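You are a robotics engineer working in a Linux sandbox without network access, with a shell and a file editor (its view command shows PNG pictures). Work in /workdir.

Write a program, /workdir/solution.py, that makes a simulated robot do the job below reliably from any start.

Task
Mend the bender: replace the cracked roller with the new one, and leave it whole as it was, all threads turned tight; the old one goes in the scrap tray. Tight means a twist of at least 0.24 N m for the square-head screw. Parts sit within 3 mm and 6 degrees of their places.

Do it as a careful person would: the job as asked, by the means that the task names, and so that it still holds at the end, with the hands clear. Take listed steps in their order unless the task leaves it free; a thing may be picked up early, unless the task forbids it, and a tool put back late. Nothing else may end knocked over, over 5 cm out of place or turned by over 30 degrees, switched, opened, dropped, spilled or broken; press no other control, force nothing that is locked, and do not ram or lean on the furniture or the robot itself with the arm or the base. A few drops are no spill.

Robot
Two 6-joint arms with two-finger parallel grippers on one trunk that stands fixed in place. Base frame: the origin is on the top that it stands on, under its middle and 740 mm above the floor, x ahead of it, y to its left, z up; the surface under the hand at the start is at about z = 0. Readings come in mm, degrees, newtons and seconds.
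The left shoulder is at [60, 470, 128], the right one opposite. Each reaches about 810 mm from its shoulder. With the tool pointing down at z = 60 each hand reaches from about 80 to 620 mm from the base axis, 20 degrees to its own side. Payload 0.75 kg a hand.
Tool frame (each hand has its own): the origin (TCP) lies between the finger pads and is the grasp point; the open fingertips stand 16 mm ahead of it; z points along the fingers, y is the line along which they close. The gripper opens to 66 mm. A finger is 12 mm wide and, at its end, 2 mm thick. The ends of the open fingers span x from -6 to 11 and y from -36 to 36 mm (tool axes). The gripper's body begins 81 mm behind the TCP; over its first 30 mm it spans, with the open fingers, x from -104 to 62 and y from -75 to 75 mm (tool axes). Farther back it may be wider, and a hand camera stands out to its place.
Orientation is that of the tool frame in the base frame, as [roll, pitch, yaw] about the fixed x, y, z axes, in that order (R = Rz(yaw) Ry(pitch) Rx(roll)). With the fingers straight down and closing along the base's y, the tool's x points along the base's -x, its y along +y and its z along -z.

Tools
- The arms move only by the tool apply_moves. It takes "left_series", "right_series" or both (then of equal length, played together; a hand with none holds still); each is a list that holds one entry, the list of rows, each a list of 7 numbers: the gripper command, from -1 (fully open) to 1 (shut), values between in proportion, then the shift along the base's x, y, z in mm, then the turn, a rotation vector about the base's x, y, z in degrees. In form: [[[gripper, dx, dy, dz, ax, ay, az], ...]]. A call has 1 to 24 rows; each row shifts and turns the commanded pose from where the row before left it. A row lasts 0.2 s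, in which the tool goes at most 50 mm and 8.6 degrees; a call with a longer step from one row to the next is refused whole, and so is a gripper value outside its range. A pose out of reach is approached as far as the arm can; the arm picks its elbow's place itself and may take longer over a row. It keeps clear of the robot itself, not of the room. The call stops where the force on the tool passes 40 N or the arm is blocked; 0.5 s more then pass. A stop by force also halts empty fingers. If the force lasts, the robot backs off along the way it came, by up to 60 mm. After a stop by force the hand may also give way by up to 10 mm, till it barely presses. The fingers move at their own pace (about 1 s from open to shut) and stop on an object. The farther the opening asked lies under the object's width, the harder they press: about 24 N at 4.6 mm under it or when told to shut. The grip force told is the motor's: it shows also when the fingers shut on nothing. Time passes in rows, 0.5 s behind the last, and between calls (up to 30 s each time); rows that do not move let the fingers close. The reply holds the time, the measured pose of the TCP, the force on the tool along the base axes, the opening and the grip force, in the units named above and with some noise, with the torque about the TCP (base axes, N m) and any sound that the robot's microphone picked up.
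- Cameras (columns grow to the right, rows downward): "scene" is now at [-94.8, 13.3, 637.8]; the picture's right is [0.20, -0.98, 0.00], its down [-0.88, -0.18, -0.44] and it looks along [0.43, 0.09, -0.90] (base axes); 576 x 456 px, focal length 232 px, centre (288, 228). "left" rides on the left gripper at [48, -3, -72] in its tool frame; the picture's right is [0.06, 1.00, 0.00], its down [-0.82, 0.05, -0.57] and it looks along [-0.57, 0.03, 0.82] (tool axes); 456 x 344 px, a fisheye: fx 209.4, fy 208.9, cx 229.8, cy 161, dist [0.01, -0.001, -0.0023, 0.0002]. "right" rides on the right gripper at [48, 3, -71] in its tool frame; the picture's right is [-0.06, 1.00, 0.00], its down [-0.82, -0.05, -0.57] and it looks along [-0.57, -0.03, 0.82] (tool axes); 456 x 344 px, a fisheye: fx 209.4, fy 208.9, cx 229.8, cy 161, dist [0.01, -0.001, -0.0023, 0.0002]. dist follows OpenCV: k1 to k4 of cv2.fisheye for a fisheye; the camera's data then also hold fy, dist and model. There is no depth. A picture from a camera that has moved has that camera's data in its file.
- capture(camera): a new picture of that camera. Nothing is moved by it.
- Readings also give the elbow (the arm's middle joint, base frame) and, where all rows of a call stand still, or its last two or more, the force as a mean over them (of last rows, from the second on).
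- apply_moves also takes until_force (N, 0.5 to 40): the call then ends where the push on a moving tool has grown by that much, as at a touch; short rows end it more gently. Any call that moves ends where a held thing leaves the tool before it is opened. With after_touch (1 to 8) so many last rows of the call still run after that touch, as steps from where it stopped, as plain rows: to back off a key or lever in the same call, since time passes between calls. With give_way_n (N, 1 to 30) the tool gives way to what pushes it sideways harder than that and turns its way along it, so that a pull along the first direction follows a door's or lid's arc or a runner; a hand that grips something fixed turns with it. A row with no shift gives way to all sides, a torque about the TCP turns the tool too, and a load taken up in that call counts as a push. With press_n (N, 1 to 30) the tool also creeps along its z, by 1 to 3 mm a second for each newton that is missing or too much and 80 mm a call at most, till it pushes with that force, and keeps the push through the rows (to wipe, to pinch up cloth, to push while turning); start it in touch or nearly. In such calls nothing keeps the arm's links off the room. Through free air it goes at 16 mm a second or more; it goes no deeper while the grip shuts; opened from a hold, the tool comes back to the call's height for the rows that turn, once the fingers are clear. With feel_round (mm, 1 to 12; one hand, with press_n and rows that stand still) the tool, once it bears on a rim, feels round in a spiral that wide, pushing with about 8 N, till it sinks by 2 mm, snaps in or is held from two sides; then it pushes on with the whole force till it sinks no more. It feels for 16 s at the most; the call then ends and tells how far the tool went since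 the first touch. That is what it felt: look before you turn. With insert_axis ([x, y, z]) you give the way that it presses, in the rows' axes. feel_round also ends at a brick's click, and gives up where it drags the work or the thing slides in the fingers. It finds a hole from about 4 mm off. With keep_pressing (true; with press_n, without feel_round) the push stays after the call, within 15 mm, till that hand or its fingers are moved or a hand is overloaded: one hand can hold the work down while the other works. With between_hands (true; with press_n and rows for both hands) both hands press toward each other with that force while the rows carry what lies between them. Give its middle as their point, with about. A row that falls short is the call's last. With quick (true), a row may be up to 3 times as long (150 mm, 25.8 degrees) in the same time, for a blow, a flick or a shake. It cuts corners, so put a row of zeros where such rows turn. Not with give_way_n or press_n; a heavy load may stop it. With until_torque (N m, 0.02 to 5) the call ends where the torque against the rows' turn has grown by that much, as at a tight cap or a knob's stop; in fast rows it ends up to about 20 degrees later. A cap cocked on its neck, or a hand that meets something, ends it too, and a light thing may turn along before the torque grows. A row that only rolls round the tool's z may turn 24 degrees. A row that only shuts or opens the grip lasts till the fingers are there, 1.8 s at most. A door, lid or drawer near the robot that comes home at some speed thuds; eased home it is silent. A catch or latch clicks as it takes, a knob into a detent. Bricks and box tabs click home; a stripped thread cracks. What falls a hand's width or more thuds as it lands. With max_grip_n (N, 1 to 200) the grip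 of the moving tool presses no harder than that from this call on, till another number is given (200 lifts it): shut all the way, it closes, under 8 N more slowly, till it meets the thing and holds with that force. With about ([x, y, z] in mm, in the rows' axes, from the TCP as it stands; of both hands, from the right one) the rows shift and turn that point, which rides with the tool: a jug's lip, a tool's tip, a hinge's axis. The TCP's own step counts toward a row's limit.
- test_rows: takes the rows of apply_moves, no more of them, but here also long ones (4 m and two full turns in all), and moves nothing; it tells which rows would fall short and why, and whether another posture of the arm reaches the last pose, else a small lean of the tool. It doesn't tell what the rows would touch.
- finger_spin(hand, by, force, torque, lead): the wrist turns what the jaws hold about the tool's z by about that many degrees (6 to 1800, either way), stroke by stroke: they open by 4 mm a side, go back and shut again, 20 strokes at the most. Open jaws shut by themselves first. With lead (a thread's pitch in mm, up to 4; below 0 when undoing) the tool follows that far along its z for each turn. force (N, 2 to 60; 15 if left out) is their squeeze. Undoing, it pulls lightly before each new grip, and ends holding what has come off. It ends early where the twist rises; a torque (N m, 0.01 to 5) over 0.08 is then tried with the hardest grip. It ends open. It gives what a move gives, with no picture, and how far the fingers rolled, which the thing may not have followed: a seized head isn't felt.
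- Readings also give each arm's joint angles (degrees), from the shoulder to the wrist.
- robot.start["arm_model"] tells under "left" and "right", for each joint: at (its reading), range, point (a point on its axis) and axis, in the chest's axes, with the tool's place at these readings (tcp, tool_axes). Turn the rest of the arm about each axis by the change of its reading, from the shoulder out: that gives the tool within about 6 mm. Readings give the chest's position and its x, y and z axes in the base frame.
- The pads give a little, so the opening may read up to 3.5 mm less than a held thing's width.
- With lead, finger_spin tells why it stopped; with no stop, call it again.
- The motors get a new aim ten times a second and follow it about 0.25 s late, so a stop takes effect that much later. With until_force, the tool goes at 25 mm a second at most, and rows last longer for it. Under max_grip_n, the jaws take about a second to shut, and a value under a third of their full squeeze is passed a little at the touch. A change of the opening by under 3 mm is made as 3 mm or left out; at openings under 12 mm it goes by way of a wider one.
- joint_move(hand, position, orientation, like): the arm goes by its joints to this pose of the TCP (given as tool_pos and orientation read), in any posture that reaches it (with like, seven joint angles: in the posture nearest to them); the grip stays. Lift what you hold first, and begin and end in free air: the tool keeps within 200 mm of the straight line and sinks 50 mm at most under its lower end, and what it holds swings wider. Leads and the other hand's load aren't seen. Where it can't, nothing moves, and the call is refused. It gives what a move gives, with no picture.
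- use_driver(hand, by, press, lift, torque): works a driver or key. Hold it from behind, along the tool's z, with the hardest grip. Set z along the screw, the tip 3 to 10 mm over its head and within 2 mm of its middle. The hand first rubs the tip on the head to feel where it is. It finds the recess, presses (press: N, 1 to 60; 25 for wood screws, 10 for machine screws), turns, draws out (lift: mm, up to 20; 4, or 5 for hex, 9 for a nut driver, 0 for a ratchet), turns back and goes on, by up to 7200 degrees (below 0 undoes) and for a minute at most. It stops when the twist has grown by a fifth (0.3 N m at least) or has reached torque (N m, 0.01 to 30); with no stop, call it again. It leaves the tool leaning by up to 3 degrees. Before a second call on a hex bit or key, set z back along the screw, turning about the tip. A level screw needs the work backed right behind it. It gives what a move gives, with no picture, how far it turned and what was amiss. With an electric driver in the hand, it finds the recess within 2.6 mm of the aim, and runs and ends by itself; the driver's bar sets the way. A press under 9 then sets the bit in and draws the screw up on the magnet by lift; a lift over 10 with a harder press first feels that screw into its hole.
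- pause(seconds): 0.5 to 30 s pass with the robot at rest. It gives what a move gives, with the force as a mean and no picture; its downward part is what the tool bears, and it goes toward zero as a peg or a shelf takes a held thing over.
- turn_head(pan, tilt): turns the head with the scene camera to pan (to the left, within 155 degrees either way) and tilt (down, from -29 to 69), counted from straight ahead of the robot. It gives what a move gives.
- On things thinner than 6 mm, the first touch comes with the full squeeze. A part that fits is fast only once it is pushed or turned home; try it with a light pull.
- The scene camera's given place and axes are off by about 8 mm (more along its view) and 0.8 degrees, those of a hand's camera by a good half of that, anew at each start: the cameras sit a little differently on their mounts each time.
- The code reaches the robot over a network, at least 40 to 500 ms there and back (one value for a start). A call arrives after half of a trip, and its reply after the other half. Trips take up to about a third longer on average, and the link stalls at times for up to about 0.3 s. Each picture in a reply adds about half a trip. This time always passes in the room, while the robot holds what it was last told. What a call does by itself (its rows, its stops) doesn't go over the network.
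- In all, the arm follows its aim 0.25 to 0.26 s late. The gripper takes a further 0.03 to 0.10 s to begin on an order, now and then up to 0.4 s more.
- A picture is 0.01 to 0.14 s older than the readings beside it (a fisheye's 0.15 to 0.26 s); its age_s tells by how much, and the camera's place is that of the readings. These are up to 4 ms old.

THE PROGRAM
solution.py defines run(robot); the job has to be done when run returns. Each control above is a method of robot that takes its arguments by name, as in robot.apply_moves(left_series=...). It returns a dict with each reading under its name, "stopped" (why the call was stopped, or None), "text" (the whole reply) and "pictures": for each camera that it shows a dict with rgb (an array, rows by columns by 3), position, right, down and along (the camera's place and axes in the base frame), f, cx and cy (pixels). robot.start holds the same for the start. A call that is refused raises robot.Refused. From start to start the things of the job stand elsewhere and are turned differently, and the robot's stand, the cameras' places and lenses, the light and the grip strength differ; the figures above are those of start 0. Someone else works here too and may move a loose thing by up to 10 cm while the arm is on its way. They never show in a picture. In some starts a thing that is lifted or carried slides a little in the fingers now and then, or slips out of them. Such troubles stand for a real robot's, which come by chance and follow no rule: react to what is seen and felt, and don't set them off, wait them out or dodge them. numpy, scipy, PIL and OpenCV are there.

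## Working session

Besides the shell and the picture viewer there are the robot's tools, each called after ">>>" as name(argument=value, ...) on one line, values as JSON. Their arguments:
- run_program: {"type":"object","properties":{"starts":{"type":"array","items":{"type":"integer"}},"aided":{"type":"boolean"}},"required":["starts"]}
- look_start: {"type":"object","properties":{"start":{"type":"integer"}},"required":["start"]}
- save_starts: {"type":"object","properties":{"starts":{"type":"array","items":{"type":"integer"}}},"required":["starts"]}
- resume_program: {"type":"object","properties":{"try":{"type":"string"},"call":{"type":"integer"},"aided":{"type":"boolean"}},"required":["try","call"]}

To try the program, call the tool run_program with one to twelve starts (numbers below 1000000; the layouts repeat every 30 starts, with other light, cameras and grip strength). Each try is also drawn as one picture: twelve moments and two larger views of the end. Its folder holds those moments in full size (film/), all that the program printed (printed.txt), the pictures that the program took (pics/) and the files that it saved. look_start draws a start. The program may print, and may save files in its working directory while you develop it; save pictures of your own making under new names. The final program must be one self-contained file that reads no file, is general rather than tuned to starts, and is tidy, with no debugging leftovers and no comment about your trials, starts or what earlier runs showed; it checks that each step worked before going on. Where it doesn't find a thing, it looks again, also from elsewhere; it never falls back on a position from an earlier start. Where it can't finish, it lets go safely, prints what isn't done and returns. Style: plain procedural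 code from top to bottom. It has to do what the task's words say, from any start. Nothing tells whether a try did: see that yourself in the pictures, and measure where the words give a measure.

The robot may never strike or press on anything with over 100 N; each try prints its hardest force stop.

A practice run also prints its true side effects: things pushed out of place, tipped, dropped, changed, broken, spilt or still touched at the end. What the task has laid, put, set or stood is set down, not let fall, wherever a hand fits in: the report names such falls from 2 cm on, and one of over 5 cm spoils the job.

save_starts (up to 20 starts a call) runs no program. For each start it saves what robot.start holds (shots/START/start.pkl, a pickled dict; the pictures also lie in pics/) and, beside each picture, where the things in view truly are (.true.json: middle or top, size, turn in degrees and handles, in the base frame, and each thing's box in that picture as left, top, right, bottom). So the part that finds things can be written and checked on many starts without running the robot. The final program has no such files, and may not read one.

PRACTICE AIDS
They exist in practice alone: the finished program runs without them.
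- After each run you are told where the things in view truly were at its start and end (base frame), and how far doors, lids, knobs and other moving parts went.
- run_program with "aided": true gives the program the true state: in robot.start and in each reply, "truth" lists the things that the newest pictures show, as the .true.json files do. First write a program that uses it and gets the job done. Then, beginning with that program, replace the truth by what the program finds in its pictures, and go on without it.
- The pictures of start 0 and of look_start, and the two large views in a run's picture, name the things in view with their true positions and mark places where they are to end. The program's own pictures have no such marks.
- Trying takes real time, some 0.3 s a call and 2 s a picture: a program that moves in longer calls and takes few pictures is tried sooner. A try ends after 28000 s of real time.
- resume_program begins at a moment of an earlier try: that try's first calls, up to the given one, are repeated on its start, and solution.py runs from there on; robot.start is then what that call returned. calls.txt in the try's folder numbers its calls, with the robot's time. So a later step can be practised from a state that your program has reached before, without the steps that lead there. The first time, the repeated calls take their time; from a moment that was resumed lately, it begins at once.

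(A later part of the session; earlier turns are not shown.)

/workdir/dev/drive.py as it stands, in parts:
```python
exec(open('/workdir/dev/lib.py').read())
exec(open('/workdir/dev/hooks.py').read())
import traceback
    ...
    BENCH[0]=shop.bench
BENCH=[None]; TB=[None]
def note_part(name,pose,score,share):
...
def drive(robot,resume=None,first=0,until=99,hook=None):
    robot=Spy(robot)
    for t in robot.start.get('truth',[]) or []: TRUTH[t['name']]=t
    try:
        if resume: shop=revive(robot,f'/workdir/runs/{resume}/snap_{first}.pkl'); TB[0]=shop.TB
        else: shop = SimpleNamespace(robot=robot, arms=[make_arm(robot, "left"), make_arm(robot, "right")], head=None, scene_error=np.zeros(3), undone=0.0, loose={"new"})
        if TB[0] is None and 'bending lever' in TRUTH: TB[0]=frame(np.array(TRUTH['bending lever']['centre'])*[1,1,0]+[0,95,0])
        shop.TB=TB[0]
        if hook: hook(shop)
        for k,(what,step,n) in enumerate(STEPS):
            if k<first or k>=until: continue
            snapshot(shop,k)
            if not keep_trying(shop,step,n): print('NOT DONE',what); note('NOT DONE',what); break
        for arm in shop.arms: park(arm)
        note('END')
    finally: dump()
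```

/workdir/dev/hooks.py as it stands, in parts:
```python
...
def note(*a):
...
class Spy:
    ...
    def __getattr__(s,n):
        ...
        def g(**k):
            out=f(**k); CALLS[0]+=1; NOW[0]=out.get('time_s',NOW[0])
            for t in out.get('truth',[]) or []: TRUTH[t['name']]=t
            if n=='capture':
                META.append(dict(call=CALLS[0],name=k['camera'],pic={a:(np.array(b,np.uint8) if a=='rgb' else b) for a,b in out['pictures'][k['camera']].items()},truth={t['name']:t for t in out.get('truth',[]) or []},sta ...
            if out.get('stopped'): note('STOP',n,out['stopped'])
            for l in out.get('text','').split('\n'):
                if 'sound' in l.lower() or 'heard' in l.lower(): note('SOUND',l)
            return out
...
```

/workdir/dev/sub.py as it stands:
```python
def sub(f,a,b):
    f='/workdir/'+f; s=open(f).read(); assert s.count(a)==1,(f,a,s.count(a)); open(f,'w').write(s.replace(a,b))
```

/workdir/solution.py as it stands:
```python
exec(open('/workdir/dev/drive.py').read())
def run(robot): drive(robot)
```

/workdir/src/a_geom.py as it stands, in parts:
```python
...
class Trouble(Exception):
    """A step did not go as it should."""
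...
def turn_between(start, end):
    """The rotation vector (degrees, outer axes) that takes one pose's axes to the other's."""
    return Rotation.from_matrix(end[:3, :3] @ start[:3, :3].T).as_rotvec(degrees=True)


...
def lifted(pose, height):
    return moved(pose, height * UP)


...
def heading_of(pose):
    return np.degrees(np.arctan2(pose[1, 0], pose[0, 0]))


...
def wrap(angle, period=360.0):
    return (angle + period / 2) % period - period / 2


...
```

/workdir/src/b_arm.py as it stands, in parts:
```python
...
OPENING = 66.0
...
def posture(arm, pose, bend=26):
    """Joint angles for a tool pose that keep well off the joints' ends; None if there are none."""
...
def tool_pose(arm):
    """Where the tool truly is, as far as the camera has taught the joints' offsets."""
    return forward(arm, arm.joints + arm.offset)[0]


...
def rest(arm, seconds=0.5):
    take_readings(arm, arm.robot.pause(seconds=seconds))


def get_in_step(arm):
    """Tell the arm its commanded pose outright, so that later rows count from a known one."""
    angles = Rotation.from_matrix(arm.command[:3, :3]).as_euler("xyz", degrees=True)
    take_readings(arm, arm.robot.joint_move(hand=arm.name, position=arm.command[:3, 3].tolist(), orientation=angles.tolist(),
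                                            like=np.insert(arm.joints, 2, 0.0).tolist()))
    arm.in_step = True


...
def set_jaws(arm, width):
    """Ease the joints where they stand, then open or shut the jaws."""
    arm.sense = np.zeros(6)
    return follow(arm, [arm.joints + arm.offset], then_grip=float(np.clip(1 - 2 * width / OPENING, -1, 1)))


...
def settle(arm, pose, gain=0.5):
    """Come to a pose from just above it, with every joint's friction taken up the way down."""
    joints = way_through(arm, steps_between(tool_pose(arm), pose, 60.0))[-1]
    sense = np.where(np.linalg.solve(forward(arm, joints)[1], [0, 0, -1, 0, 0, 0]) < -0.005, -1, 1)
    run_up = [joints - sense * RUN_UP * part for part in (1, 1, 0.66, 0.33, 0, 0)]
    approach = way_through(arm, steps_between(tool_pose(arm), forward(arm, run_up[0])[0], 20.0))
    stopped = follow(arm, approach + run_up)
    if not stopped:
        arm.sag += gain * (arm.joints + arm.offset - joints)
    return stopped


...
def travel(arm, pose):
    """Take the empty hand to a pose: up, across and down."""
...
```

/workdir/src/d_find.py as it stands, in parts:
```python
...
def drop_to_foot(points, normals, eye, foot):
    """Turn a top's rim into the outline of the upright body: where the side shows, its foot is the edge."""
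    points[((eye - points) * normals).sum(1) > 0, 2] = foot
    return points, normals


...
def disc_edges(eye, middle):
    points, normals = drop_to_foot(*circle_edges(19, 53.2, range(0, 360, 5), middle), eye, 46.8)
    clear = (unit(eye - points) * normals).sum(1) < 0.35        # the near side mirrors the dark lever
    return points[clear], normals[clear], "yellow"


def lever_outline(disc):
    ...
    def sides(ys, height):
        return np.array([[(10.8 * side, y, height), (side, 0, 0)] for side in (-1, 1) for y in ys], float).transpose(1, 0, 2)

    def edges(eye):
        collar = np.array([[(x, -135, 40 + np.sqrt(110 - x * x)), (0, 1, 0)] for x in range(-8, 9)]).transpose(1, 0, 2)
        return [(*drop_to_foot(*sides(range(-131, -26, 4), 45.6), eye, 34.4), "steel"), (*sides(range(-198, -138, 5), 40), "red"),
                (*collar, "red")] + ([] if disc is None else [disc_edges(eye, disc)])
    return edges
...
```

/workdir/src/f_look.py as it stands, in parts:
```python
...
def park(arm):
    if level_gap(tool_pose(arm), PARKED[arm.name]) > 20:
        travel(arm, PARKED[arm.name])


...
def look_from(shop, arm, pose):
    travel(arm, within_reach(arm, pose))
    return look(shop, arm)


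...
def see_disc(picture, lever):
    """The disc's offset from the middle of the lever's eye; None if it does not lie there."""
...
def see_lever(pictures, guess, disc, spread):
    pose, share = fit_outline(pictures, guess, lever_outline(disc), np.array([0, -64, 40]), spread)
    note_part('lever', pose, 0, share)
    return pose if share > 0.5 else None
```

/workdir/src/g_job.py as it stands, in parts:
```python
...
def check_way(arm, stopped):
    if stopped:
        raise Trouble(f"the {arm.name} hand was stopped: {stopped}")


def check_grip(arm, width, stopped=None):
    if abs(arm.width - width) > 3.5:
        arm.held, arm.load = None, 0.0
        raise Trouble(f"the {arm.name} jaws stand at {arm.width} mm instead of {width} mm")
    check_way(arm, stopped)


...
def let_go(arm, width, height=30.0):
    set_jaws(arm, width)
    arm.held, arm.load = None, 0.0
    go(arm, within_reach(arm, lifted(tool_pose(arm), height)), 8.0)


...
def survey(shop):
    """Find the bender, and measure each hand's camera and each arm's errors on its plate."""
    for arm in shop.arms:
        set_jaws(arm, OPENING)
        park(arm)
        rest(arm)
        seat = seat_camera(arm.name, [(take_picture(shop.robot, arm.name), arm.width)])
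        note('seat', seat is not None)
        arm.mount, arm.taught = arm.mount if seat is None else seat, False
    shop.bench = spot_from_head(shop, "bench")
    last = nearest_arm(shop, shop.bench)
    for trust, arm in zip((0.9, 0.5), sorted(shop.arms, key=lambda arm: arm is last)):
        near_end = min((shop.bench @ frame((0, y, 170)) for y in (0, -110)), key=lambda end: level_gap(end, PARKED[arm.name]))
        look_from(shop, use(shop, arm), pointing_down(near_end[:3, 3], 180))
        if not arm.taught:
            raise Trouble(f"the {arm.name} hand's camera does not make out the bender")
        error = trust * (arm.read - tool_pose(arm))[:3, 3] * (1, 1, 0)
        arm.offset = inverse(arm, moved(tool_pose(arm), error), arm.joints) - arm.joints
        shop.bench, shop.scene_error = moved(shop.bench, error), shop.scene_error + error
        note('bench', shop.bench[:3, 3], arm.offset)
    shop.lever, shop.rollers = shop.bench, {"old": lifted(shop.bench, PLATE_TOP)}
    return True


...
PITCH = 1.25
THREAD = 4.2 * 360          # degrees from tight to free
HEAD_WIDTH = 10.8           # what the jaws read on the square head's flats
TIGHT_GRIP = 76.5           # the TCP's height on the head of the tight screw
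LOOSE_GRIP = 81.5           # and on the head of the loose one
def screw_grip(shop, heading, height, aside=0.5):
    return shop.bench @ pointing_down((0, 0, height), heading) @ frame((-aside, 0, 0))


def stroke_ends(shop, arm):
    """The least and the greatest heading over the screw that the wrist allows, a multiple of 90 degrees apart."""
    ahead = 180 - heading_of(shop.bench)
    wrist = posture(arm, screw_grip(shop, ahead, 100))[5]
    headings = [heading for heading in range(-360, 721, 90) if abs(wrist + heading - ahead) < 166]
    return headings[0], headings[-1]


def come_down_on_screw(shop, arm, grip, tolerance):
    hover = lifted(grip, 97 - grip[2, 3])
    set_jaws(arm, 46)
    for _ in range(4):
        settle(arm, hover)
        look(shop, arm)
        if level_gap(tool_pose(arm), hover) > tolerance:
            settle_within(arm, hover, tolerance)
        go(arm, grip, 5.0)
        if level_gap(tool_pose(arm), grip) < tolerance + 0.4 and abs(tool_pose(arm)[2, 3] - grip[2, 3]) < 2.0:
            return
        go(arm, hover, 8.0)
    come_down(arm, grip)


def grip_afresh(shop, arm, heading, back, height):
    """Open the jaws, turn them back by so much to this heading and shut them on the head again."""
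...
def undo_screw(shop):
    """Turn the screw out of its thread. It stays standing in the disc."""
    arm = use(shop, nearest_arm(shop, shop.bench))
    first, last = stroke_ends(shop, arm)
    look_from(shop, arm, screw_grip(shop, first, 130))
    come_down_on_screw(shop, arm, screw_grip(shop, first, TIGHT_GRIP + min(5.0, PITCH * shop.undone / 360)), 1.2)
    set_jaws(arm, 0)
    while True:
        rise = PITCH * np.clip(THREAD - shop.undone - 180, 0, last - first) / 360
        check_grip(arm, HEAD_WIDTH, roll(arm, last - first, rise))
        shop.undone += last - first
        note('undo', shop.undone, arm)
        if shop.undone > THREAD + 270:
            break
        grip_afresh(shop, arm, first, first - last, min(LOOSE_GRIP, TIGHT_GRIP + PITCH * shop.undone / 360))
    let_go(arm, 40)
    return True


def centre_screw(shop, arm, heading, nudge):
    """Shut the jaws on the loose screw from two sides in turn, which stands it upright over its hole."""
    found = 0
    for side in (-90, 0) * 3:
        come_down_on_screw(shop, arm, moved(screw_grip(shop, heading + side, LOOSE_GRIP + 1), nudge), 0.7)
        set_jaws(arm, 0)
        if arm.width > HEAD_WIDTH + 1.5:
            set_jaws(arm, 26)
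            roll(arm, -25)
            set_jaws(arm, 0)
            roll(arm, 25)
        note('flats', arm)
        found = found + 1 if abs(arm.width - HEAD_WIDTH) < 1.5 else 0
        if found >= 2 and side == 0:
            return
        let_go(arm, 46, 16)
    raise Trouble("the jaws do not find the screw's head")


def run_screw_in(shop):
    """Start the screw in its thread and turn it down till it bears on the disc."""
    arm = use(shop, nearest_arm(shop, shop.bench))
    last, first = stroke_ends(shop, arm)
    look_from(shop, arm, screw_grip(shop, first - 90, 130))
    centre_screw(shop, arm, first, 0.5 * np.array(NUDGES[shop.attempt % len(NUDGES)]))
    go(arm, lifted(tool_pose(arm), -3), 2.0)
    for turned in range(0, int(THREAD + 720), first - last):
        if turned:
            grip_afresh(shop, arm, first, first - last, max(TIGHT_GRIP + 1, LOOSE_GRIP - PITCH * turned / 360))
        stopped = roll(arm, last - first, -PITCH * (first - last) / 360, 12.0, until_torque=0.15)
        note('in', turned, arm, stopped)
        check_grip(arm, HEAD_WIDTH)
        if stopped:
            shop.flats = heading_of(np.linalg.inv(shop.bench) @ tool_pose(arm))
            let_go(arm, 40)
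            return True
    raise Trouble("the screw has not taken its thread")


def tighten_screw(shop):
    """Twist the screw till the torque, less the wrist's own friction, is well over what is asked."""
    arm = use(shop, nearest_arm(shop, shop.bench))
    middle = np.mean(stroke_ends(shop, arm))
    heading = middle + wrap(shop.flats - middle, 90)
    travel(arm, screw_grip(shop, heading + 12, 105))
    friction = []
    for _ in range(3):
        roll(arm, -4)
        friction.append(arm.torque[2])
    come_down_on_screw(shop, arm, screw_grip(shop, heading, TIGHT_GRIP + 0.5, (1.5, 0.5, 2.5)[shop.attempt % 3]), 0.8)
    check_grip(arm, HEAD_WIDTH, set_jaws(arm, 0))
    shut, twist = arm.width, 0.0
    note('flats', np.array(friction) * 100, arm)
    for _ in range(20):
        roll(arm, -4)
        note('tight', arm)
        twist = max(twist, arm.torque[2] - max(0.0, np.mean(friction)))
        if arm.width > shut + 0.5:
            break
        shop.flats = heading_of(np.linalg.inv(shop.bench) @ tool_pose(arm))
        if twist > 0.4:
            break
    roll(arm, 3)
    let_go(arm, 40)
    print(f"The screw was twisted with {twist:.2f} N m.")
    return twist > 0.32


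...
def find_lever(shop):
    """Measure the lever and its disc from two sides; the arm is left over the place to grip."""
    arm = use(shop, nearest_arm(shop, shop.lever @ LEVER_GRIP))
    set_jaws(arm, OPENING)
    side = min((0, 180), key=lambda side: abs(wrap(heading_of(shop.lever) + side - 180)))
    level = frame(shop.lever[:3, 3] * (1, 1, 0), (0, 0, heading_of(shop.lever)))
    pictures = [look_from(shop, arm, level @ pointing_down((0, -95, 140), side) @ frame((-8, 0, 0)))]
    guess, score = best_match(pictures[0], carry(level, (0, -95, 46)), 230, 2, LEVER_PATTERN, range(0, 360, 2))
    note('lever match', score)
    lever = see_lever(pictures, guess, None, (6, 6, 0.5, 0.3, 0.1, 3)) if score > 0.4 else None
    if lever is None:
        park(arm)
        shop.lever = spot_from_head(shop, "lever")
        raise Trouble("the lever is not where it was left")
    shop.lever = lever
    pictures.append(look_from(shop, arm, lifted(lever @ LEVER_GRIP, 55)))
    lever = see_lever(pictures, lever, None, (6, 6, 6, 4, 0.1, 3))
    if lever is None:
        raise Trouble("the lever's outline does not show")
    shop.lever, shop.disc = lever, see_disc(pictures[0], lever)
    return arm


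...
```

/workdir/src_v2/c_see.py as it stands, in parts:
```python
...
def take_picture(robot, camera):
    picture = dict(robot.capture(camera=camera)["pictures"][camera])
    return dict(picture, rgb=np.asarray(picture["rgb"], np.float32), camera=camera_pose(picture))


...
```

```bash
cd /workdir && grep -v "spot\|undo" runs/024_start0/log.txt | cut -c1-150 | sed -n '1,200p' | awk 'NR>22' ; echo; grep -v "spot\|undo" runs/024_start3/log.txt | cut -c1-150 | awk 'NR>8' | grep -v "see new\|see old"
```

```text
#111 225s  see old [-0.4 -0.  12.4] 0.73 0.77 err [-0.5  0.1  0.4] tilt 0.5/0
#116 234s  see old [-0.5  0.4 13. ] 0.44 0.76 err [-0.6  0.3  1. ] tilt 0.8/0
#120 243s  see old [-69.9 218.6  36.6] 0.65 0.71 err [3.  0.9 0.6] tilt 1.6/1
#122 245s see tray [227.9 262.3   0. ] 0.5485352105034722
#124 250s down [233.2 264.8   4. ] [left [235.  262.5  28. ] z[-0.9  1.6] h130 F[-1.  3. 16.] M-0.01 w49.6]
#130 258s SNAP 4
#138 268s  see new [-113.2 -236.5   -4.7] 0.87 0.93 err [-4.1  0.6 -4.7] tilt 0.6/0
#141 273s  see new [-112.8 -237.9   -1.7] 0.79 0.92 err [-3.8 -0.8 -1.7] tilt 0.5/0
#146 282s  see new [-114.1 -237.6   -0.2] 0.61 0.86 err [-4.3 -1.4 -0.2] tilt 1.2/0
#150 291s look n 116 jump [-3.4  1.5 -0.9]
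#150 291s  see new [-3.2  0.9 60.1] 0.64 0.92 err [-0.5  1.   1.1] tilt 1.6/1
#153 296s  see new [-1.   0.4 54. ] 0.66 0.90 err [-0.2  0.4  1. ] tilt 1.0/2
#153 296s hover [-1.   0.4  0. ] [-0.1 -1.   0.4]
#156 300s  see new [-1.5  0.3 52.7] 0.67 0.88 err [-0.5  0.2  0.7] tilt 0.6/2
#156 300s hover [-1.5  0.2 -1.3] [ 0.4  0.5 -0.1]
#159 305s  see new [ 0.2 -0.3 48.1] 0.67 0.88 err [-0.7  0.8  1.1] tilt 0.9/2
#159 305s hover [ 0.2 -0.3 -5.9] [-0.7  0.6 -0. ]
#162 308s  see new [-0.4  0.4 37.2] 0.64 0.82 err [-0.4  0.5  1.2] tilt 0.4/2
#162 308s mouth [-0.4  0.4 25.2] [right [309.4  45.   58.2] z[-1.6  1. ] h166 F[ 7. 12. -3.] M0.02 w49.3]
#163 311s seat [-0.4  0.1  1.7] [right [309.2  44.4  34.7] z[-1.1  1.6] h166 F[4. 9. 6.] M0.02 w49.3]
#167 317s  see new [-0.4  0.3 13. ] 0.63 0.83 err [-0.4  0.4  1. ] tilt 0.8/0
#167 317s SNAP 5
#172 325s look n 131 jump [3.3 0.3 0.8]
#172 325s lever match 1.310285743507179
#172 325s  see lever [ 71.1 -15.8  -0.6] 0.00 0.56 err [2.9 1.  0.9] yaw -0.4 tilt 0.1/1
#176 333s  see lever [ 70.2 -16.9  -4.6] 0.00 0.68 err [ 2.4  0.5 -3.1] yaw -0.3 tilt 1.5/1
#176 333s  see disc [ 71.4 -15.2  -4.6] 0.62 0.90 err [ 3.   2.  -3.1] tilt 1.5/1 screw [0. 0. 4.] 1
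#185 347s  see lever [ 68.4 -17.1  19.6] 0.00 0.72 err [ 1.9  1.  -0.9] yaw 0.3 tilt 1.2/1
#188 351s  see lever [ 69.4 -17.1  29. ] 0.00 0.72 err [ 2.2  0.6 -0.5] yaw -0.2 tilt 0.1/2
#191 355s  see lever [-1.   1.7 22.7] 0.00 0.70 err [-0.9  0.8  0.1] yaw 0.6 tilt 4.8/4
#194 359s  see lever [-2.   0.7 19.6] 0.00 0.67 err [-0.2  1.1  0.1] yaw 0.0 tilt 0.7/1
#194 359s hover [-2.   0.7 -0.4] [ 0.7 -0.3  0. ]
#197 364s  see lever [-0.4  0.5 19.6] 0.00 0.67 err [-0.5  1.2  0.1] yaw 0.1 tilt 0.2/2
#197 364s hover [-0.4  0.5 -0.4] [ 0.1 -0.1  0.1]
#200 368s  see lever [-0.8  0.5  2.8] 0.00 0.68 err [0.3 1.4 0.3] yaw 0.2 tilt 0.3/2
#200 368s mouth [-0.8  0.5  2.8] [right [307.8 -13.   56.9] z[-0.1 -8.9] h-89 F[ 1.  2. -3.] M0.00 w21.8]
#201 370s seat [-1.2  0.6 -2.7] [right [307.  -13.3  51. ] z[-0.2 -8.6] h-89 F[3. 7. 7.] M-0.05 w21.8]
#208 382s lever match 1.4047863109691723
#208 382s  see lever [-0.7  1.4 -0.1] 0.00 0.75 err [-0.3  2.2 -0.6] yaw 0.3 tilt 0.1/0
#212 390s  see lever [-0.6  1.8  0.4] 0.00 0.70 err [-0.3  1.9 -0.1] yaw 0.4 tilt 1.2/0
#212 390s  see disc [-0.4  2.5  0.5] 0.55 0.69 err [ 0.5  0.4 -0. ] tilt 1.2/0 screw [ 1. -1.  9.] 0
#212 390s SNAP 6
#223 412s flats [left [305.8  45.5  81.2] z[-0.1  0. ] h-179 F[ 1. -2. -0.] M0.00 w11.0]
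#232 429s flats [left [307.7  46.8  82.6] z[0.2 0. ] h-89 F[ 2. -2.  1.] M-0.03 w11.0]
#234 437s in 0 [left [304.4  43.3  81.7] z[ 0.1 -0.8] h1 F[ 1. -5.  9.] M0.06 w11.0] None
#239 452s in 270 [left [304.2  43.   81.6] z[-0.1 -0.5] h1 F[-0. -4.  0.] M0.05 w11.0] None
#244 468s in 540 [left [304.6  43.1  81.3] z[-0.5 -0.3] h1 F[-0. -3. -0.] M0.05 w11.0] None
#250 486s in 810 [left [304.7  43.   77.7] z[-0.5 -0.3] h1 F[ 1. -4. -0.] M0.06 w11.0] None
#255 503s in 1080 [left [305.1  43.2  78.4] z[-0.4 -0.3] h1 F[-0. -3. -1.] M0.02 w11.0] None
#261 519s STOP apply_moves stopped in row 10 (left hand): the torque grew by the amount asked; the commanded pose is now the measured one
#261 519s in 1350 [left [311.2  42.6  77.9] z[ 0.5 -1.4] h167 F[-2.  1. -0.] M-0.13 w11.0] stopped in row 10 (left hand): the torque grew by the amoun
#263 522s SNAP 7
#276 542s flats [1. 0. 2.] [left [309.7  44.9  75.3] z[-0.1 -0.1] h167 F[ 1. -2.  2.] M0.01 w11.0]
#277 543s tight [left [309.7  44.7  75.2] z[-0.2 -0.3] h165 F[ 0. -4.  0.] M0.20 w11.0]
#278 544s tight [left [309.6  44.4  75.1] z[-0.2 -0.4] h161 F[ 1. -4.  2.] M0.22 w11.0]
#279 546s tight [left [309.6  44.2  75.2] z[-0.3 -0.5] h157 F[-1. -2.  0.] M0.32 w11.0]
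#280 547s tight [left [309.4  43.9  75.2] z[-0.3 -0.5] h153 F[-1. -2.  0.] M0.38 w11.3]
#281 548s tight [left [309.2  43.7  75.2] z[-0.2 -0.5] h150 F[-2. -1.  0.] M0.43 w11.3]
#286 557s END

#24 40s look n 167 jump [ 4.6 -1.  -0.3]
#64 135s SNAP 2
#69 143s look n 159 jump [-4.3 -2.1 -0.2]
#69 143s lever match 1.3176957413956927
#69 143s  see lever [-0.3  1.2 -0.1] 0.00 0.66 err [-0.3  1.  -0.6] yaw -0.1 tilt 0.1/0
#73 150s look n 145 jump [ 3.5 -2.3  0.9]
#73 150s  see lever [ 1.3 -0.9 -6.3] 0.00 0.67 err [ 1.3  0.  -6.8] yaw -0.6 tilt 2.1/0
#73 150s  see disc [ 1.3  4.  -6.5] 0.60 0.49 err [ 1.3  5.9 -7. ] tilt 2.1/0 screw [0. 0. 9.] 0
#79 160s look n 49 jump [0. 0. 0.]
#82 164s  see lever [-0.2  5.2 28.3] 0.00 0.64 err [ 0.1  1.6 -1.3] yaw -0.1 tilt 4.1/3
#85 168s  see lever [ 70.5 -11.3  23.9] 0.00 0.56 err [ 2.   1.1 -1.7] yaw 0.1 tilt 2.3/2
#93 182s lever match 1.2842896332611908
#93 182s  see lever [ 71.9 -14.7  -0.6] 0.00 0.56 err [3.7 0.  0.9] yaw -0.9 tilt 0.1/1
#97 190s  see lever [ 70.5 -15.6  -4.6] 0.00 0.70 err [ 2.7 -0.2 -3.1] yaw -0.7 tilt 1.4/1
#97 190s  see disc [ 71.4 -14.4  -4.6] 0.60 0.75 err [ 3.   1.7 -3.2] tilt 1.4/1 screw [0. 0. 4.] 1
#97 190s SNAP 3
#106 203s look n 160 jump [-1.9  4.5 -1.1]
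#120 227s see tray [416.7 271.1   0. ] 0.4950530056423611
#122 232s down [432.9 279.5   7. ] [left [430.6 278.7  31.7] z[ 1.2 -0.2] h25 F[-3.  3. 12.] M0.08 w49.6]
#128 242s SNAP 4
#153 285s down [188.1   1.8   1.2] [right [189.6   3.1  23.4] z[0.5 2.1] h-135 F[ 0.  1. 12.] M-0.03 w49.8]
#180 326s hover [ 0.9  1.  -1.3] [-0.  -0.4 -0.3]
#183 330s hover [ 0.7  1.2 -0. ] [0.2 0.8 0.1]
#186 334s hover [-0.7  0.5 -1.3] [-0.1 -1.4 -0.1]
#189 338s mouth [-0.6  0.6 25.7] [left [311.6  95.   58. ] z[-1.8  1.4] h151 F[-0. -0. -1.] M-0.03 w49.6]
#190 340s seat [0.3 0.3 1.2] [left [312.2  94.7  33.5] z[-1.1  1.2] h151 F[-0.  4. 10.] M0.07 w49.6]
#194 345s SNAP 5
#199 352s lever match 1.2885193695893158
#199 352s  see lever [ 70.5 -14.   -0.3] 0.00 0.58 err [2.4 0.7 1.2] yaw -0.5 tilt 0.1/1
#202 358s look n 110 jump [ 2.6 -3.9  0.1]
#202 358s  see lever [ 70.7 -16.7  -6.7] 0.00 0.68 err [ 3.  -0.9 -5.3] yaw -1.0 tilt 2.1/1
#202 358s  see disc [ 72.1 -14.   -6.8] 0.63 0.72 err [ 4.   2.7 -5.3] tilt 2.1/1 screw [0. 0. 4.] 1
#211 371s  see lever [ 68.8 -11.8  27.6] 0.00 0.66 err [ 1.4 -0.5  0. ] yaw -0.2 tilt 4.2/2
#214 375s  see lever [-3.1  1.3 20.5] 0.00 0.67 err [-0.9  0.1 -0. ] yaw 0.2 tilt 0.5/2
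#217 379s  see lever [-1.7  0.7 19.7] 0.00 0.71 err [0.4 0.2 0.2] yaw -0.3 tilt 0.5/1
#217 379s hover [-1.7  0.7 -0.3] [ 0.5  0.2 -0.3]
#220 383s  see lever [ 0.   1.4 17.2] 0.00 0.64 err [0.3 0.1 0.7] yaw -0.1 tilt 0.5/1
#220 383s hover [ 0.   1.4 -2.8] [ 0.1  0.5 -0.1]
#223 387s  see lever [-0.2  0.1 19.2] 0.00 0.67 err [-0.3  0.8 -0.3] yaw 0.2 tilt 0.2/1
#223 387s hover [-0.2  0.1 -0.8] [ 0.  -0.2  0.2]
#226 391s look n 54 jump [ 0.5 -0.3  0.2]
#226 391s  see lever [0.1 0.8 6.7] 0.00 0.59 err [1.2 0.7 0.2] yaw -0.3 tilt 1.4/0
#226 391s mouth [0.1 0.8 6.7] [left [310.9  34.2  55.5] z[-0.9 -3.4] h-90 F[ 0. -0. -4.] M-0.03 w21.8]
#227 392s seat [ 0.1 -0.7 -1.8] [left [310.8  33.8  48.2] z[-0.7 -4.6] h-90 F[ 1. -4. -1.] M0.02 w21.8]
#234 404s lever match 1.3059050688872467
#234 404s  see lever [ 0.2  0.8 -0.1] 0.00 0.72 err [-0.5  1.6 -0.6] yaw 0.4 tilt 0.1/0
#238 412s  see lever [ 0.5  0.4 -2.1] 0.00 0.73 err [-0.2  1.  -2.6] yaw 0.4 tilt 0.2/0
#238 412s  see disc [ 0.2  1.7 -2.1] 0.59 0.60 err [ 0.1  2.6 -2.6] tilt 0.2/0 screw [0. 1. 9.] 0
#238 412s SNAP 6
#242 419s look n 180 jump [-2.6  3.4 -0.8]
#256 442s flats [left [308.2  96.   81.2] z[-0.2 -0.1] h-179 F[ 1. -2. -1.] M0.04 w10.9]
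#265 458s flats [left [309.8  97.1  82.6] z[ 0.2 -0.1] h-89 F[ 3. -4.  1.] M0.03 w10.9]
#267 465s in 0 [left [307.3  94.7  81.6] z[ 0.1 -0.9] h1 F[-2. -1.  6.] M0.00 w10.9] None
#272 481s in 270 [left [307.3  94.4  79.9] z[-0.3 -0.6] h1 F[ 1. -4.  0.] M0.02 w10.9] None
#278 499s in 540 [left [306.2  94.4  80.6] z[-0.4 -0.2] h1 F[ 1. -3. -1.] M0.01 w10.9] None
#283 515s in 810 [left [306.4  94.7  81.1] z[-0.5 -0.6] h1 F[ 1. -1. -1.] M0.04 w10.9] None
#288 530s in 1080 [left [307.4  94.2  77.2] z[-0.3 -0.3] h1 F[-1. -2. -0.] M-0.02 w10.9] None
#293 542s STOP apply_moves stopped in row 10 (left hand): the torque grew by the amount asked; the commanded pose is now the measured one
#293 542s in 1350 [left [310.6  94.5  78.1] z[ 0.1 -0.5] h173 F[1. 0. 1.] M-0.24 w11.2] stopped in row 10 (left hand): the torque grew by the amount a
#295 546s SNAP 7
#311 571s flats [5. 1. 2.] [left [310.2  95.8  77.3] z[-0. -0.] h172 F[0. 1. 1.] M-0.06 w11.2]
#312 572s tight [left [310.1  95.6  77.4] z[-0.1 -0.1] h170 F[-3.  3. -2.] M0.29 w11.2]
#313 573s tight [left [310.   95.5  77.4] z[-0.2 -0.1] h166 F[-1.  2.  0.] M0.43 w11.2]
#318 581s END
```

```bash
cd /workdir && python3 - <<'E'
exec(open('dev/sub.py').read())
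sub('src/b_arm.py','''        if stopped:
            arm.command, arm.sense, arm.in_step = arm.read, np.zeros(6), False
            return stopped
    return None
''','''        astray = np.linalg.norm((arm.read - arm.command)[:3, 3]) > 45 or np.linalg.norm(turn_between(arm.read, arm.command)) > 12
        if stopped or astray:
            arm.command, arm.sense, arm.in_step = arm.read, np.zeros(6), False
            if not stopped:
                get_in_step(arm)
            return stopped or "it fell short"
    return None
''')
sub('src/b_arm.py','''        arm.sag += gain * (arm.joints + arm.offset - joints)
''','''        arm.sag = np.clip(arm.sag + gain * (arm.joints + arm.offset - joints), -0.8, 0.8)
    note_settle(arm, arm.joints + arm.offset - joints, sense, pose)
''')
sub('src/f_look.py','''    rest(arm)
    picture = take_picture(shop.robot, arm.name)
    picture["rgb"]''','''    for _ in range(3):
        before = arm.read
        rest(arm)
        if np.linalg.norm((arm.read - before)[:3, 3]) < 1.0:
            break
    picture = take_picture(shop.robot, arm.name)
    picture["rgb"]''')
sub('src/d_find.py','''[[(x, -135, 40''','''[[(x, -133.8, 40''')
sub('src/d_find.py','''        return [(*drop_to_foot(*sides(range(-131, -26, 4), 45.6), eye, 34.4), "steel"), (*sides(range(-198, -138, 5), 40), "red"),
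                (*collar, "red")] + ([] if disc is None else [disc_edges(eye, disc)])''','''        parts = [(*sides(range(-131, -26, 3), 44.8), "steel"), (*sides(range(-198, -138, 5), 40), "red"), (*collar, "red")]
        return parts if disc is None else parts + [disc_edges(eye, disc)]''')
sub('src/g_job.py','''    wrist = posture(arm, screw_grip(shop, ahead, 100))[5]
    headings = [heading for heading in range(-360, 721, 90) if abs(wrist + heading - ahead) < 166]
''','''    wrist, turned = (posture(arm, screw_grip(shop, ahead + more, 100), 10)[5] for more in (0, 1))
    headings = [heading for heading in range(-360, 721, 90) if abs(wrist + (heading - ahead) * (turned - wrist)) < 166]
''')
sub('src/g_job.py','''def come_down_on_screw(shop, arm, grip, tolerance):
    hover = lifted(grip, 97 - grip[2, 3])
    set_jaws(arm, 46)
''','''def come_down_on_screw(shop, arm, grip, tolerance, opening=46):
    hover = lifted(grip, 97 - grip[2, 3])
    set_jaws(arm, opening)
''')
sub('src/g_job.py','''def centre_screw(''','''def centre_disc(shop, arm, heading):
    """If the disc lies off the post, shut the jaws on it along that way, which pushes it to the middle."""
    for _ in range(5):
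        offset = see_disc(look_from(shop, arm, screw_grip(shop, heading, 130)), shop.bench)
        if offset is None:
            raise Trouble("the disc does not show on the lever")
        if np.linalg.norm(offset) < 2.5:
            return
        across_it = heading + wrap(np.degrees(np.arctan2(offset[1], offset[0])) + 90 - heading, 180)
        travel(arm, screw_grip(shop, across_it, 110))
        come_down_on_screw(shop, arm, screw_grip(shop, across_it, 66, 4), 1.0, OPENING)
        set_jaws(arm, 34)
        note('disc', arm)
        let_go(arm, OPENING, 35)


def centre_screw(''')
sub('src/g_job.py','''    look_from(shop, arm, screw_grip(shop, first - 90, 130))
    centre_screw(''','''    centre_disc(shop, arm, (first + last) / 2)
    look_from(shop, arm, screw_grip(shop, first - 90, 130))
    centre_screw(''')
sub('src/g_job.py','''        check_grip(arm, HEAD_WIDTH)
        if stopped:
            shop.flats = heading_of(np.linalg.inv(shop.bench) @ tool_pose(arm))
            let_go(arm, 40)
            return True
''','''        check_grip(arm, HEAD_WIDTH)
        shop.undone -= first - last
        if stopped:
            shop.flats = heading_of(np.linalg.inv(shop.bench) @ tool_pose(arm))
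            let_go(arm, 40)
            return shop.undone < 360 or not undo_screw(shop)
''')
sub('src/g_job.py','''            break
        grip_afresh(shop, arm, first, first - last, min(LOOSE_GRIP, TIGHT_GRIP + PITCH * shop.undone / 360))
    let_go(arm, 40)
''','''            break
        grip_afresh(shop, arm, first, first - last, min(LOOSE_GRIP, TIGHT_GRIP + PITCH * shop.undone / 360))
    shop.undone = THREAD
    let_go(arm, 40)
''')
sub('src/g_job.py','''    lever = see_lever(pictures, lever, None, (6, 6, 6, 4, 0.1, 3))
    if lever is None:
        raise Trouble("the lever's outline does not show")
''','''    cocked = see_lever(pictures, lever, None, (6, 6, 6, 4, 0.1, 3))
    lever = cocked if cocked is not None and cocked[2, 3] > 7 else see_lever(pictures, lever, None, (6, 6, 0.3, 0.3, 0.1, 3))
    if lever is None:
        raise Trouble("the lever's outline does not show")
''')
sub('dev/drive.py','BENCH=[None]; TB=[None]','''BENCH=[None]; TB=[None]; SL=open('settle.txt','a')
def note_settle(arm,e,sense,pose): print(f'#{CALLS[0]}',arm.name,'e',e.round(2),'sense',sense,'sag',arm.sag.round(2),'xyz',(tool_pose(arm)-pose)[:3,3].round(1),'h',round(heading_of(pose)),'z',round(pose[2,3]),arm.load,file=SL,flush=True)''')
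sub('dev/drive.py','''        for arm in shop.arms: park(arm)''','''        for arm in shop.arms:
            with suppress(Trouble,robot.Refused): park(arm)''')
sub('dev/hooks.py',"if 'sound' in l.lower() or 'heard' in l.lower(): note('SOUND',l)","if any(w in l.lower() for w in ('sound','heard','short','reach')): note('TEXT',l[:200])")
E
cat > dev/lg.sh <<'E'
#!/bin/bash
# usage: lg.sh run  -> compact log
grep -v " spot \| undo \|lever match\|seat True" /workdir/runs/$1/log.txt | sed 's/stopped in row/row/; s/; the commanded.*//' | cut -c1-${2:-150}
E
chmod +x dev/lg.sh
```

```text
(no output)
```

>>> run_program(starts=[7,2,4,6], aided=true)

```text
start 7: the program ran to its end; ended at 486 s after 302 calls; force stops 0; side effects: none; picture: runs/025_start7/film.png
truly, at the start (base frame, mm): new roller middle [134.0, -153.0, 11.0], turned -30.0 degrees; bending lever middle [255.0, -100.0, 32.0], turned -90.0 degrees; cover disc middle [255.0, -5.0, 51.0], turned -90.0 degrees; square-head screw middle [255.0, -5.0, 55.0], turned -90.0 degrees; cracked roller middle [255.0, -5.0, 23.0], turned -90.0 degrees; bender scrap top [243.0, 267.0, 4.0], turned -75.0 degrees; box key middle [275.0, -282.0, 63.0], turned -119.0 degrees; leaflet middle [519.0, 47.0, 133.0], turned -97.0 degrees; scrap tray middle [243.0, 267.0, 18.0], turned -75.0 degrees; key stand middle [275.0, -282.0, 14.0], turned -119.0 degrees
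truly, at the end (base frame, mm): new roller middle [255.0, -4.0, 23.0], turned 61.0 degrees; bending lever middle [255.0, -100.0, 32.0], turned -90.0 degrees; cover disc middle [255.0, -4.0, 51.0], turned -90.0 degrees; square-head screw middle [255.0, -5.0, 55.0], turned -14.0 degrees; cracked roller middle [247.0, 269.0, 15.0], turned -90.0 degrees; bender scrap top [243.0, 266.0, 4.0], turned -75.0 degrees; box key middle [275.0, -282.0, 63.0], turned -119.0 degrees; key stand middle [275.0, -282.0, 14.0], turned -119.0 degrees; scrap tray middle [243.0, 266.0, 18.0], turned -75.0 degrees
The screw was twisted with 0.44 N m.

start 2: the program ran to its end; ended at 267 s after 170 calls; force stops 0; side effects: none; picture: runs/025_start2/film.png
truly, at the start (base frame, mm): new roller middle [204.0, -268.0, 11.0], turned 157.0 degrees; bending lever middle [205.0, 50.0, 32.0], turned -90.0 degrees; cover disc middle [205.0, 145.0, 51.0], turned -90.0 degrees; square-head screw middle [205.0, 145.0, 55.0], turned -90.0 degrees; cracked roller middle [205.0, 145.0, 23.0], turned -90.0 degrees; bender scrap top [306.0, 385.0, 4.0], turned -113.0 degrees; scrap tray middle [306.0, 385.0, 18.0], turned -113.0 degrees; reinforcing bar middle [245.0, -774.0, 17.0], turned -90.0 degrees; bar rack middle [245.0, -795.0, 10.0], turned -90.0 degrees; box key middle [194.0, -130.0, 63.0], turned -85.0 degrees; reinforcing bar middle [245.0, -816.0, 17.0], turned -90.0 degrees; key stand middle [194.0, -130.0, 14.0], turned -85.0 degrees
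truly, at the end (base frame, mm): new roller middle [204.0, -268.0, 11.0], turned 157.0 degrees; bending lever middle [229.0, 48.0, 32.0], turned -119.0 degrees; cover disc middle [275.0, 131.0, 49.0], turned -119.0 degrees; square-head screw middle [275.0, 132.0, 53.0], turned -28.0 degrees; cracked roller middle [206.0, 145.0, 23.0], turned -90.0 degrees; bender scrap top [306.0, 385.0, 4.0], turned -113.0 degrees; scrap tray middle [306.0, 385.0, 18.0], turned -113.0 degrees; box key middle [194.0, -130.0, 63.0], turned -85.0 degrees; key stand middle [194.0, -130.0, 14.0], turned -85.0 degrees; reinforcing bar middle [245.0, -774.0, 17.0], turned -90.0 degrees
Setback: the left jaws stand at 0.0 mm instead of 49.8 mm.
Setback: no hand gets at the old roller.
Setback: no hand gets at the old roller.
Setback: no hand gets at the old roller.
Setback: no hand gets at the old roller.
Setback: no hand gets at the old roller.
Setback: no hand gets at the old roller.
Setback: no hand gets at the old roller.
Setback: no hand gets at the old roller.
NOT DONE put the cracked roller in the scrap tray

start 4: the program ran to its end; ended at 810 s after 460 calls; force stops 0; side effects: none; picture: runs/025_start4/film.png
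truly, at the start (base frame, mm): new roller middle [436.0, -82.0, 11.0], turned 44.0 degrees; bending lever middle [305.0, -50.0, 32.0], turned -90.0 degrees; cover disc middle [305.0, 45.0, 51.0], turned -90.0 degrees; square-head screw middle [305.0, 45.0, 55.0], turned -90.0 degrees; cracked roller middle [305.0, 45.0, 23.0], turned -90.0 degrees; bender scrap top [271.0, 241.0, 4.0], turned -106.0 degrees; box key middle [311.0, -249.0, 63.0], turned -85.0 degrees; scrap tray middle [271.0, 241.0, 18.0], turned -106.0 degrees; key stand middle [311.0, -249.0, 14.0], turned -85.0 degrees; leaflet middle [625.0, -45.0, 133.0], turned -98.0 degrees
truly, at the end (base frame, mm): new roller middle [305.0, 45.0, 23.0], turned -120.0 degrees; bending lever middle [304.0, -50.0, 32.0], turned -90.0 degrees; cover disc middle [304.0, 46.0, 51.0], turned -90.0 degrees; square-head screw middle [305.0, 45.0, 55.0], turned -7.0 degrees; cracked roller middle [279.0, 248.0, 15.0], turned -105.0 degrees; bender scrap top [271.0, 241.0, 4.0], turned -106.0 degrees; box key middle [311.0, -249.0, 63.0], turned -85.0 degrees; scrap tray middle [271.0, 241.0, 18.0], turned -106.0 degrees; key stand middle [311.0, -249.0, 14.0], turned -85.0 degrees
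Setback: the right hand does not reach [350. -20.  73.].
Setback: the right hand does not reach [342. -17.  76.].
The screw was twisted with 0.41 N m.

start 6: the program ran to its end; ended at 540 s after 358 calls; force stops 0; side effects: none; picture: runs/025_start6/film.png
truly, at the start (base frame, mm): new roller middle [66.0, -100.0, 11.0], turned -13.0 degrees; bending lever middle [305.0, -50.0, 32.0], turned -90.0 degrees; cover disc middle [305.0, 45.0, 51.0], turned -90.0 degrees; square-head screw middle [305.0, 45.0, 55.0], turned -90.0 degrees; cracked roller middle [305.0, 45.0, 23.0], turned -90.0 degrees; bender scrap top [433.0, 220.0, 4.0], turned -100.0 degrees; scrap tray middle [433.0, 220.0, 18.0], turned -100.0 degrees; box key middle [266.0, -319.0, 63.0], turned -113.0 degrees; leaflet middle [631.0, -122.0, 133.0], turned -79.0 degrees; key stand middle [266.0, -319.0, 14.0], turned -113.0 degrees
truly, at the end (base frame, mm): new roller middle [305.0, 45.0, 23.0], turned -102.0 degrees; bending lever middle [304.0, -51.0, 32.0], turned -90.0 degrees; cover disc middle [305.0, 45.0, 51.0], turned -91.0 degrees; square-head screw middle [305.0, 45.0, 55.0], turned -16.0 degrees; cracked roller middle [446.0, 224.0, 15.0], turned 139.0 degrees; bender scrap top [433.0, 220.0, 4.0], turned -100.0 degrees; box key middle [266.0, -319.0, 63.0], turned -113.0 degrees; key stand middle [266.0, -319.0, 14.0], turned -113.0 degrees; scrap tray middle [433.0, 220.0, 18.0], turned -100.0 degrees
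The screw was twisted with 0.44 N m.
```

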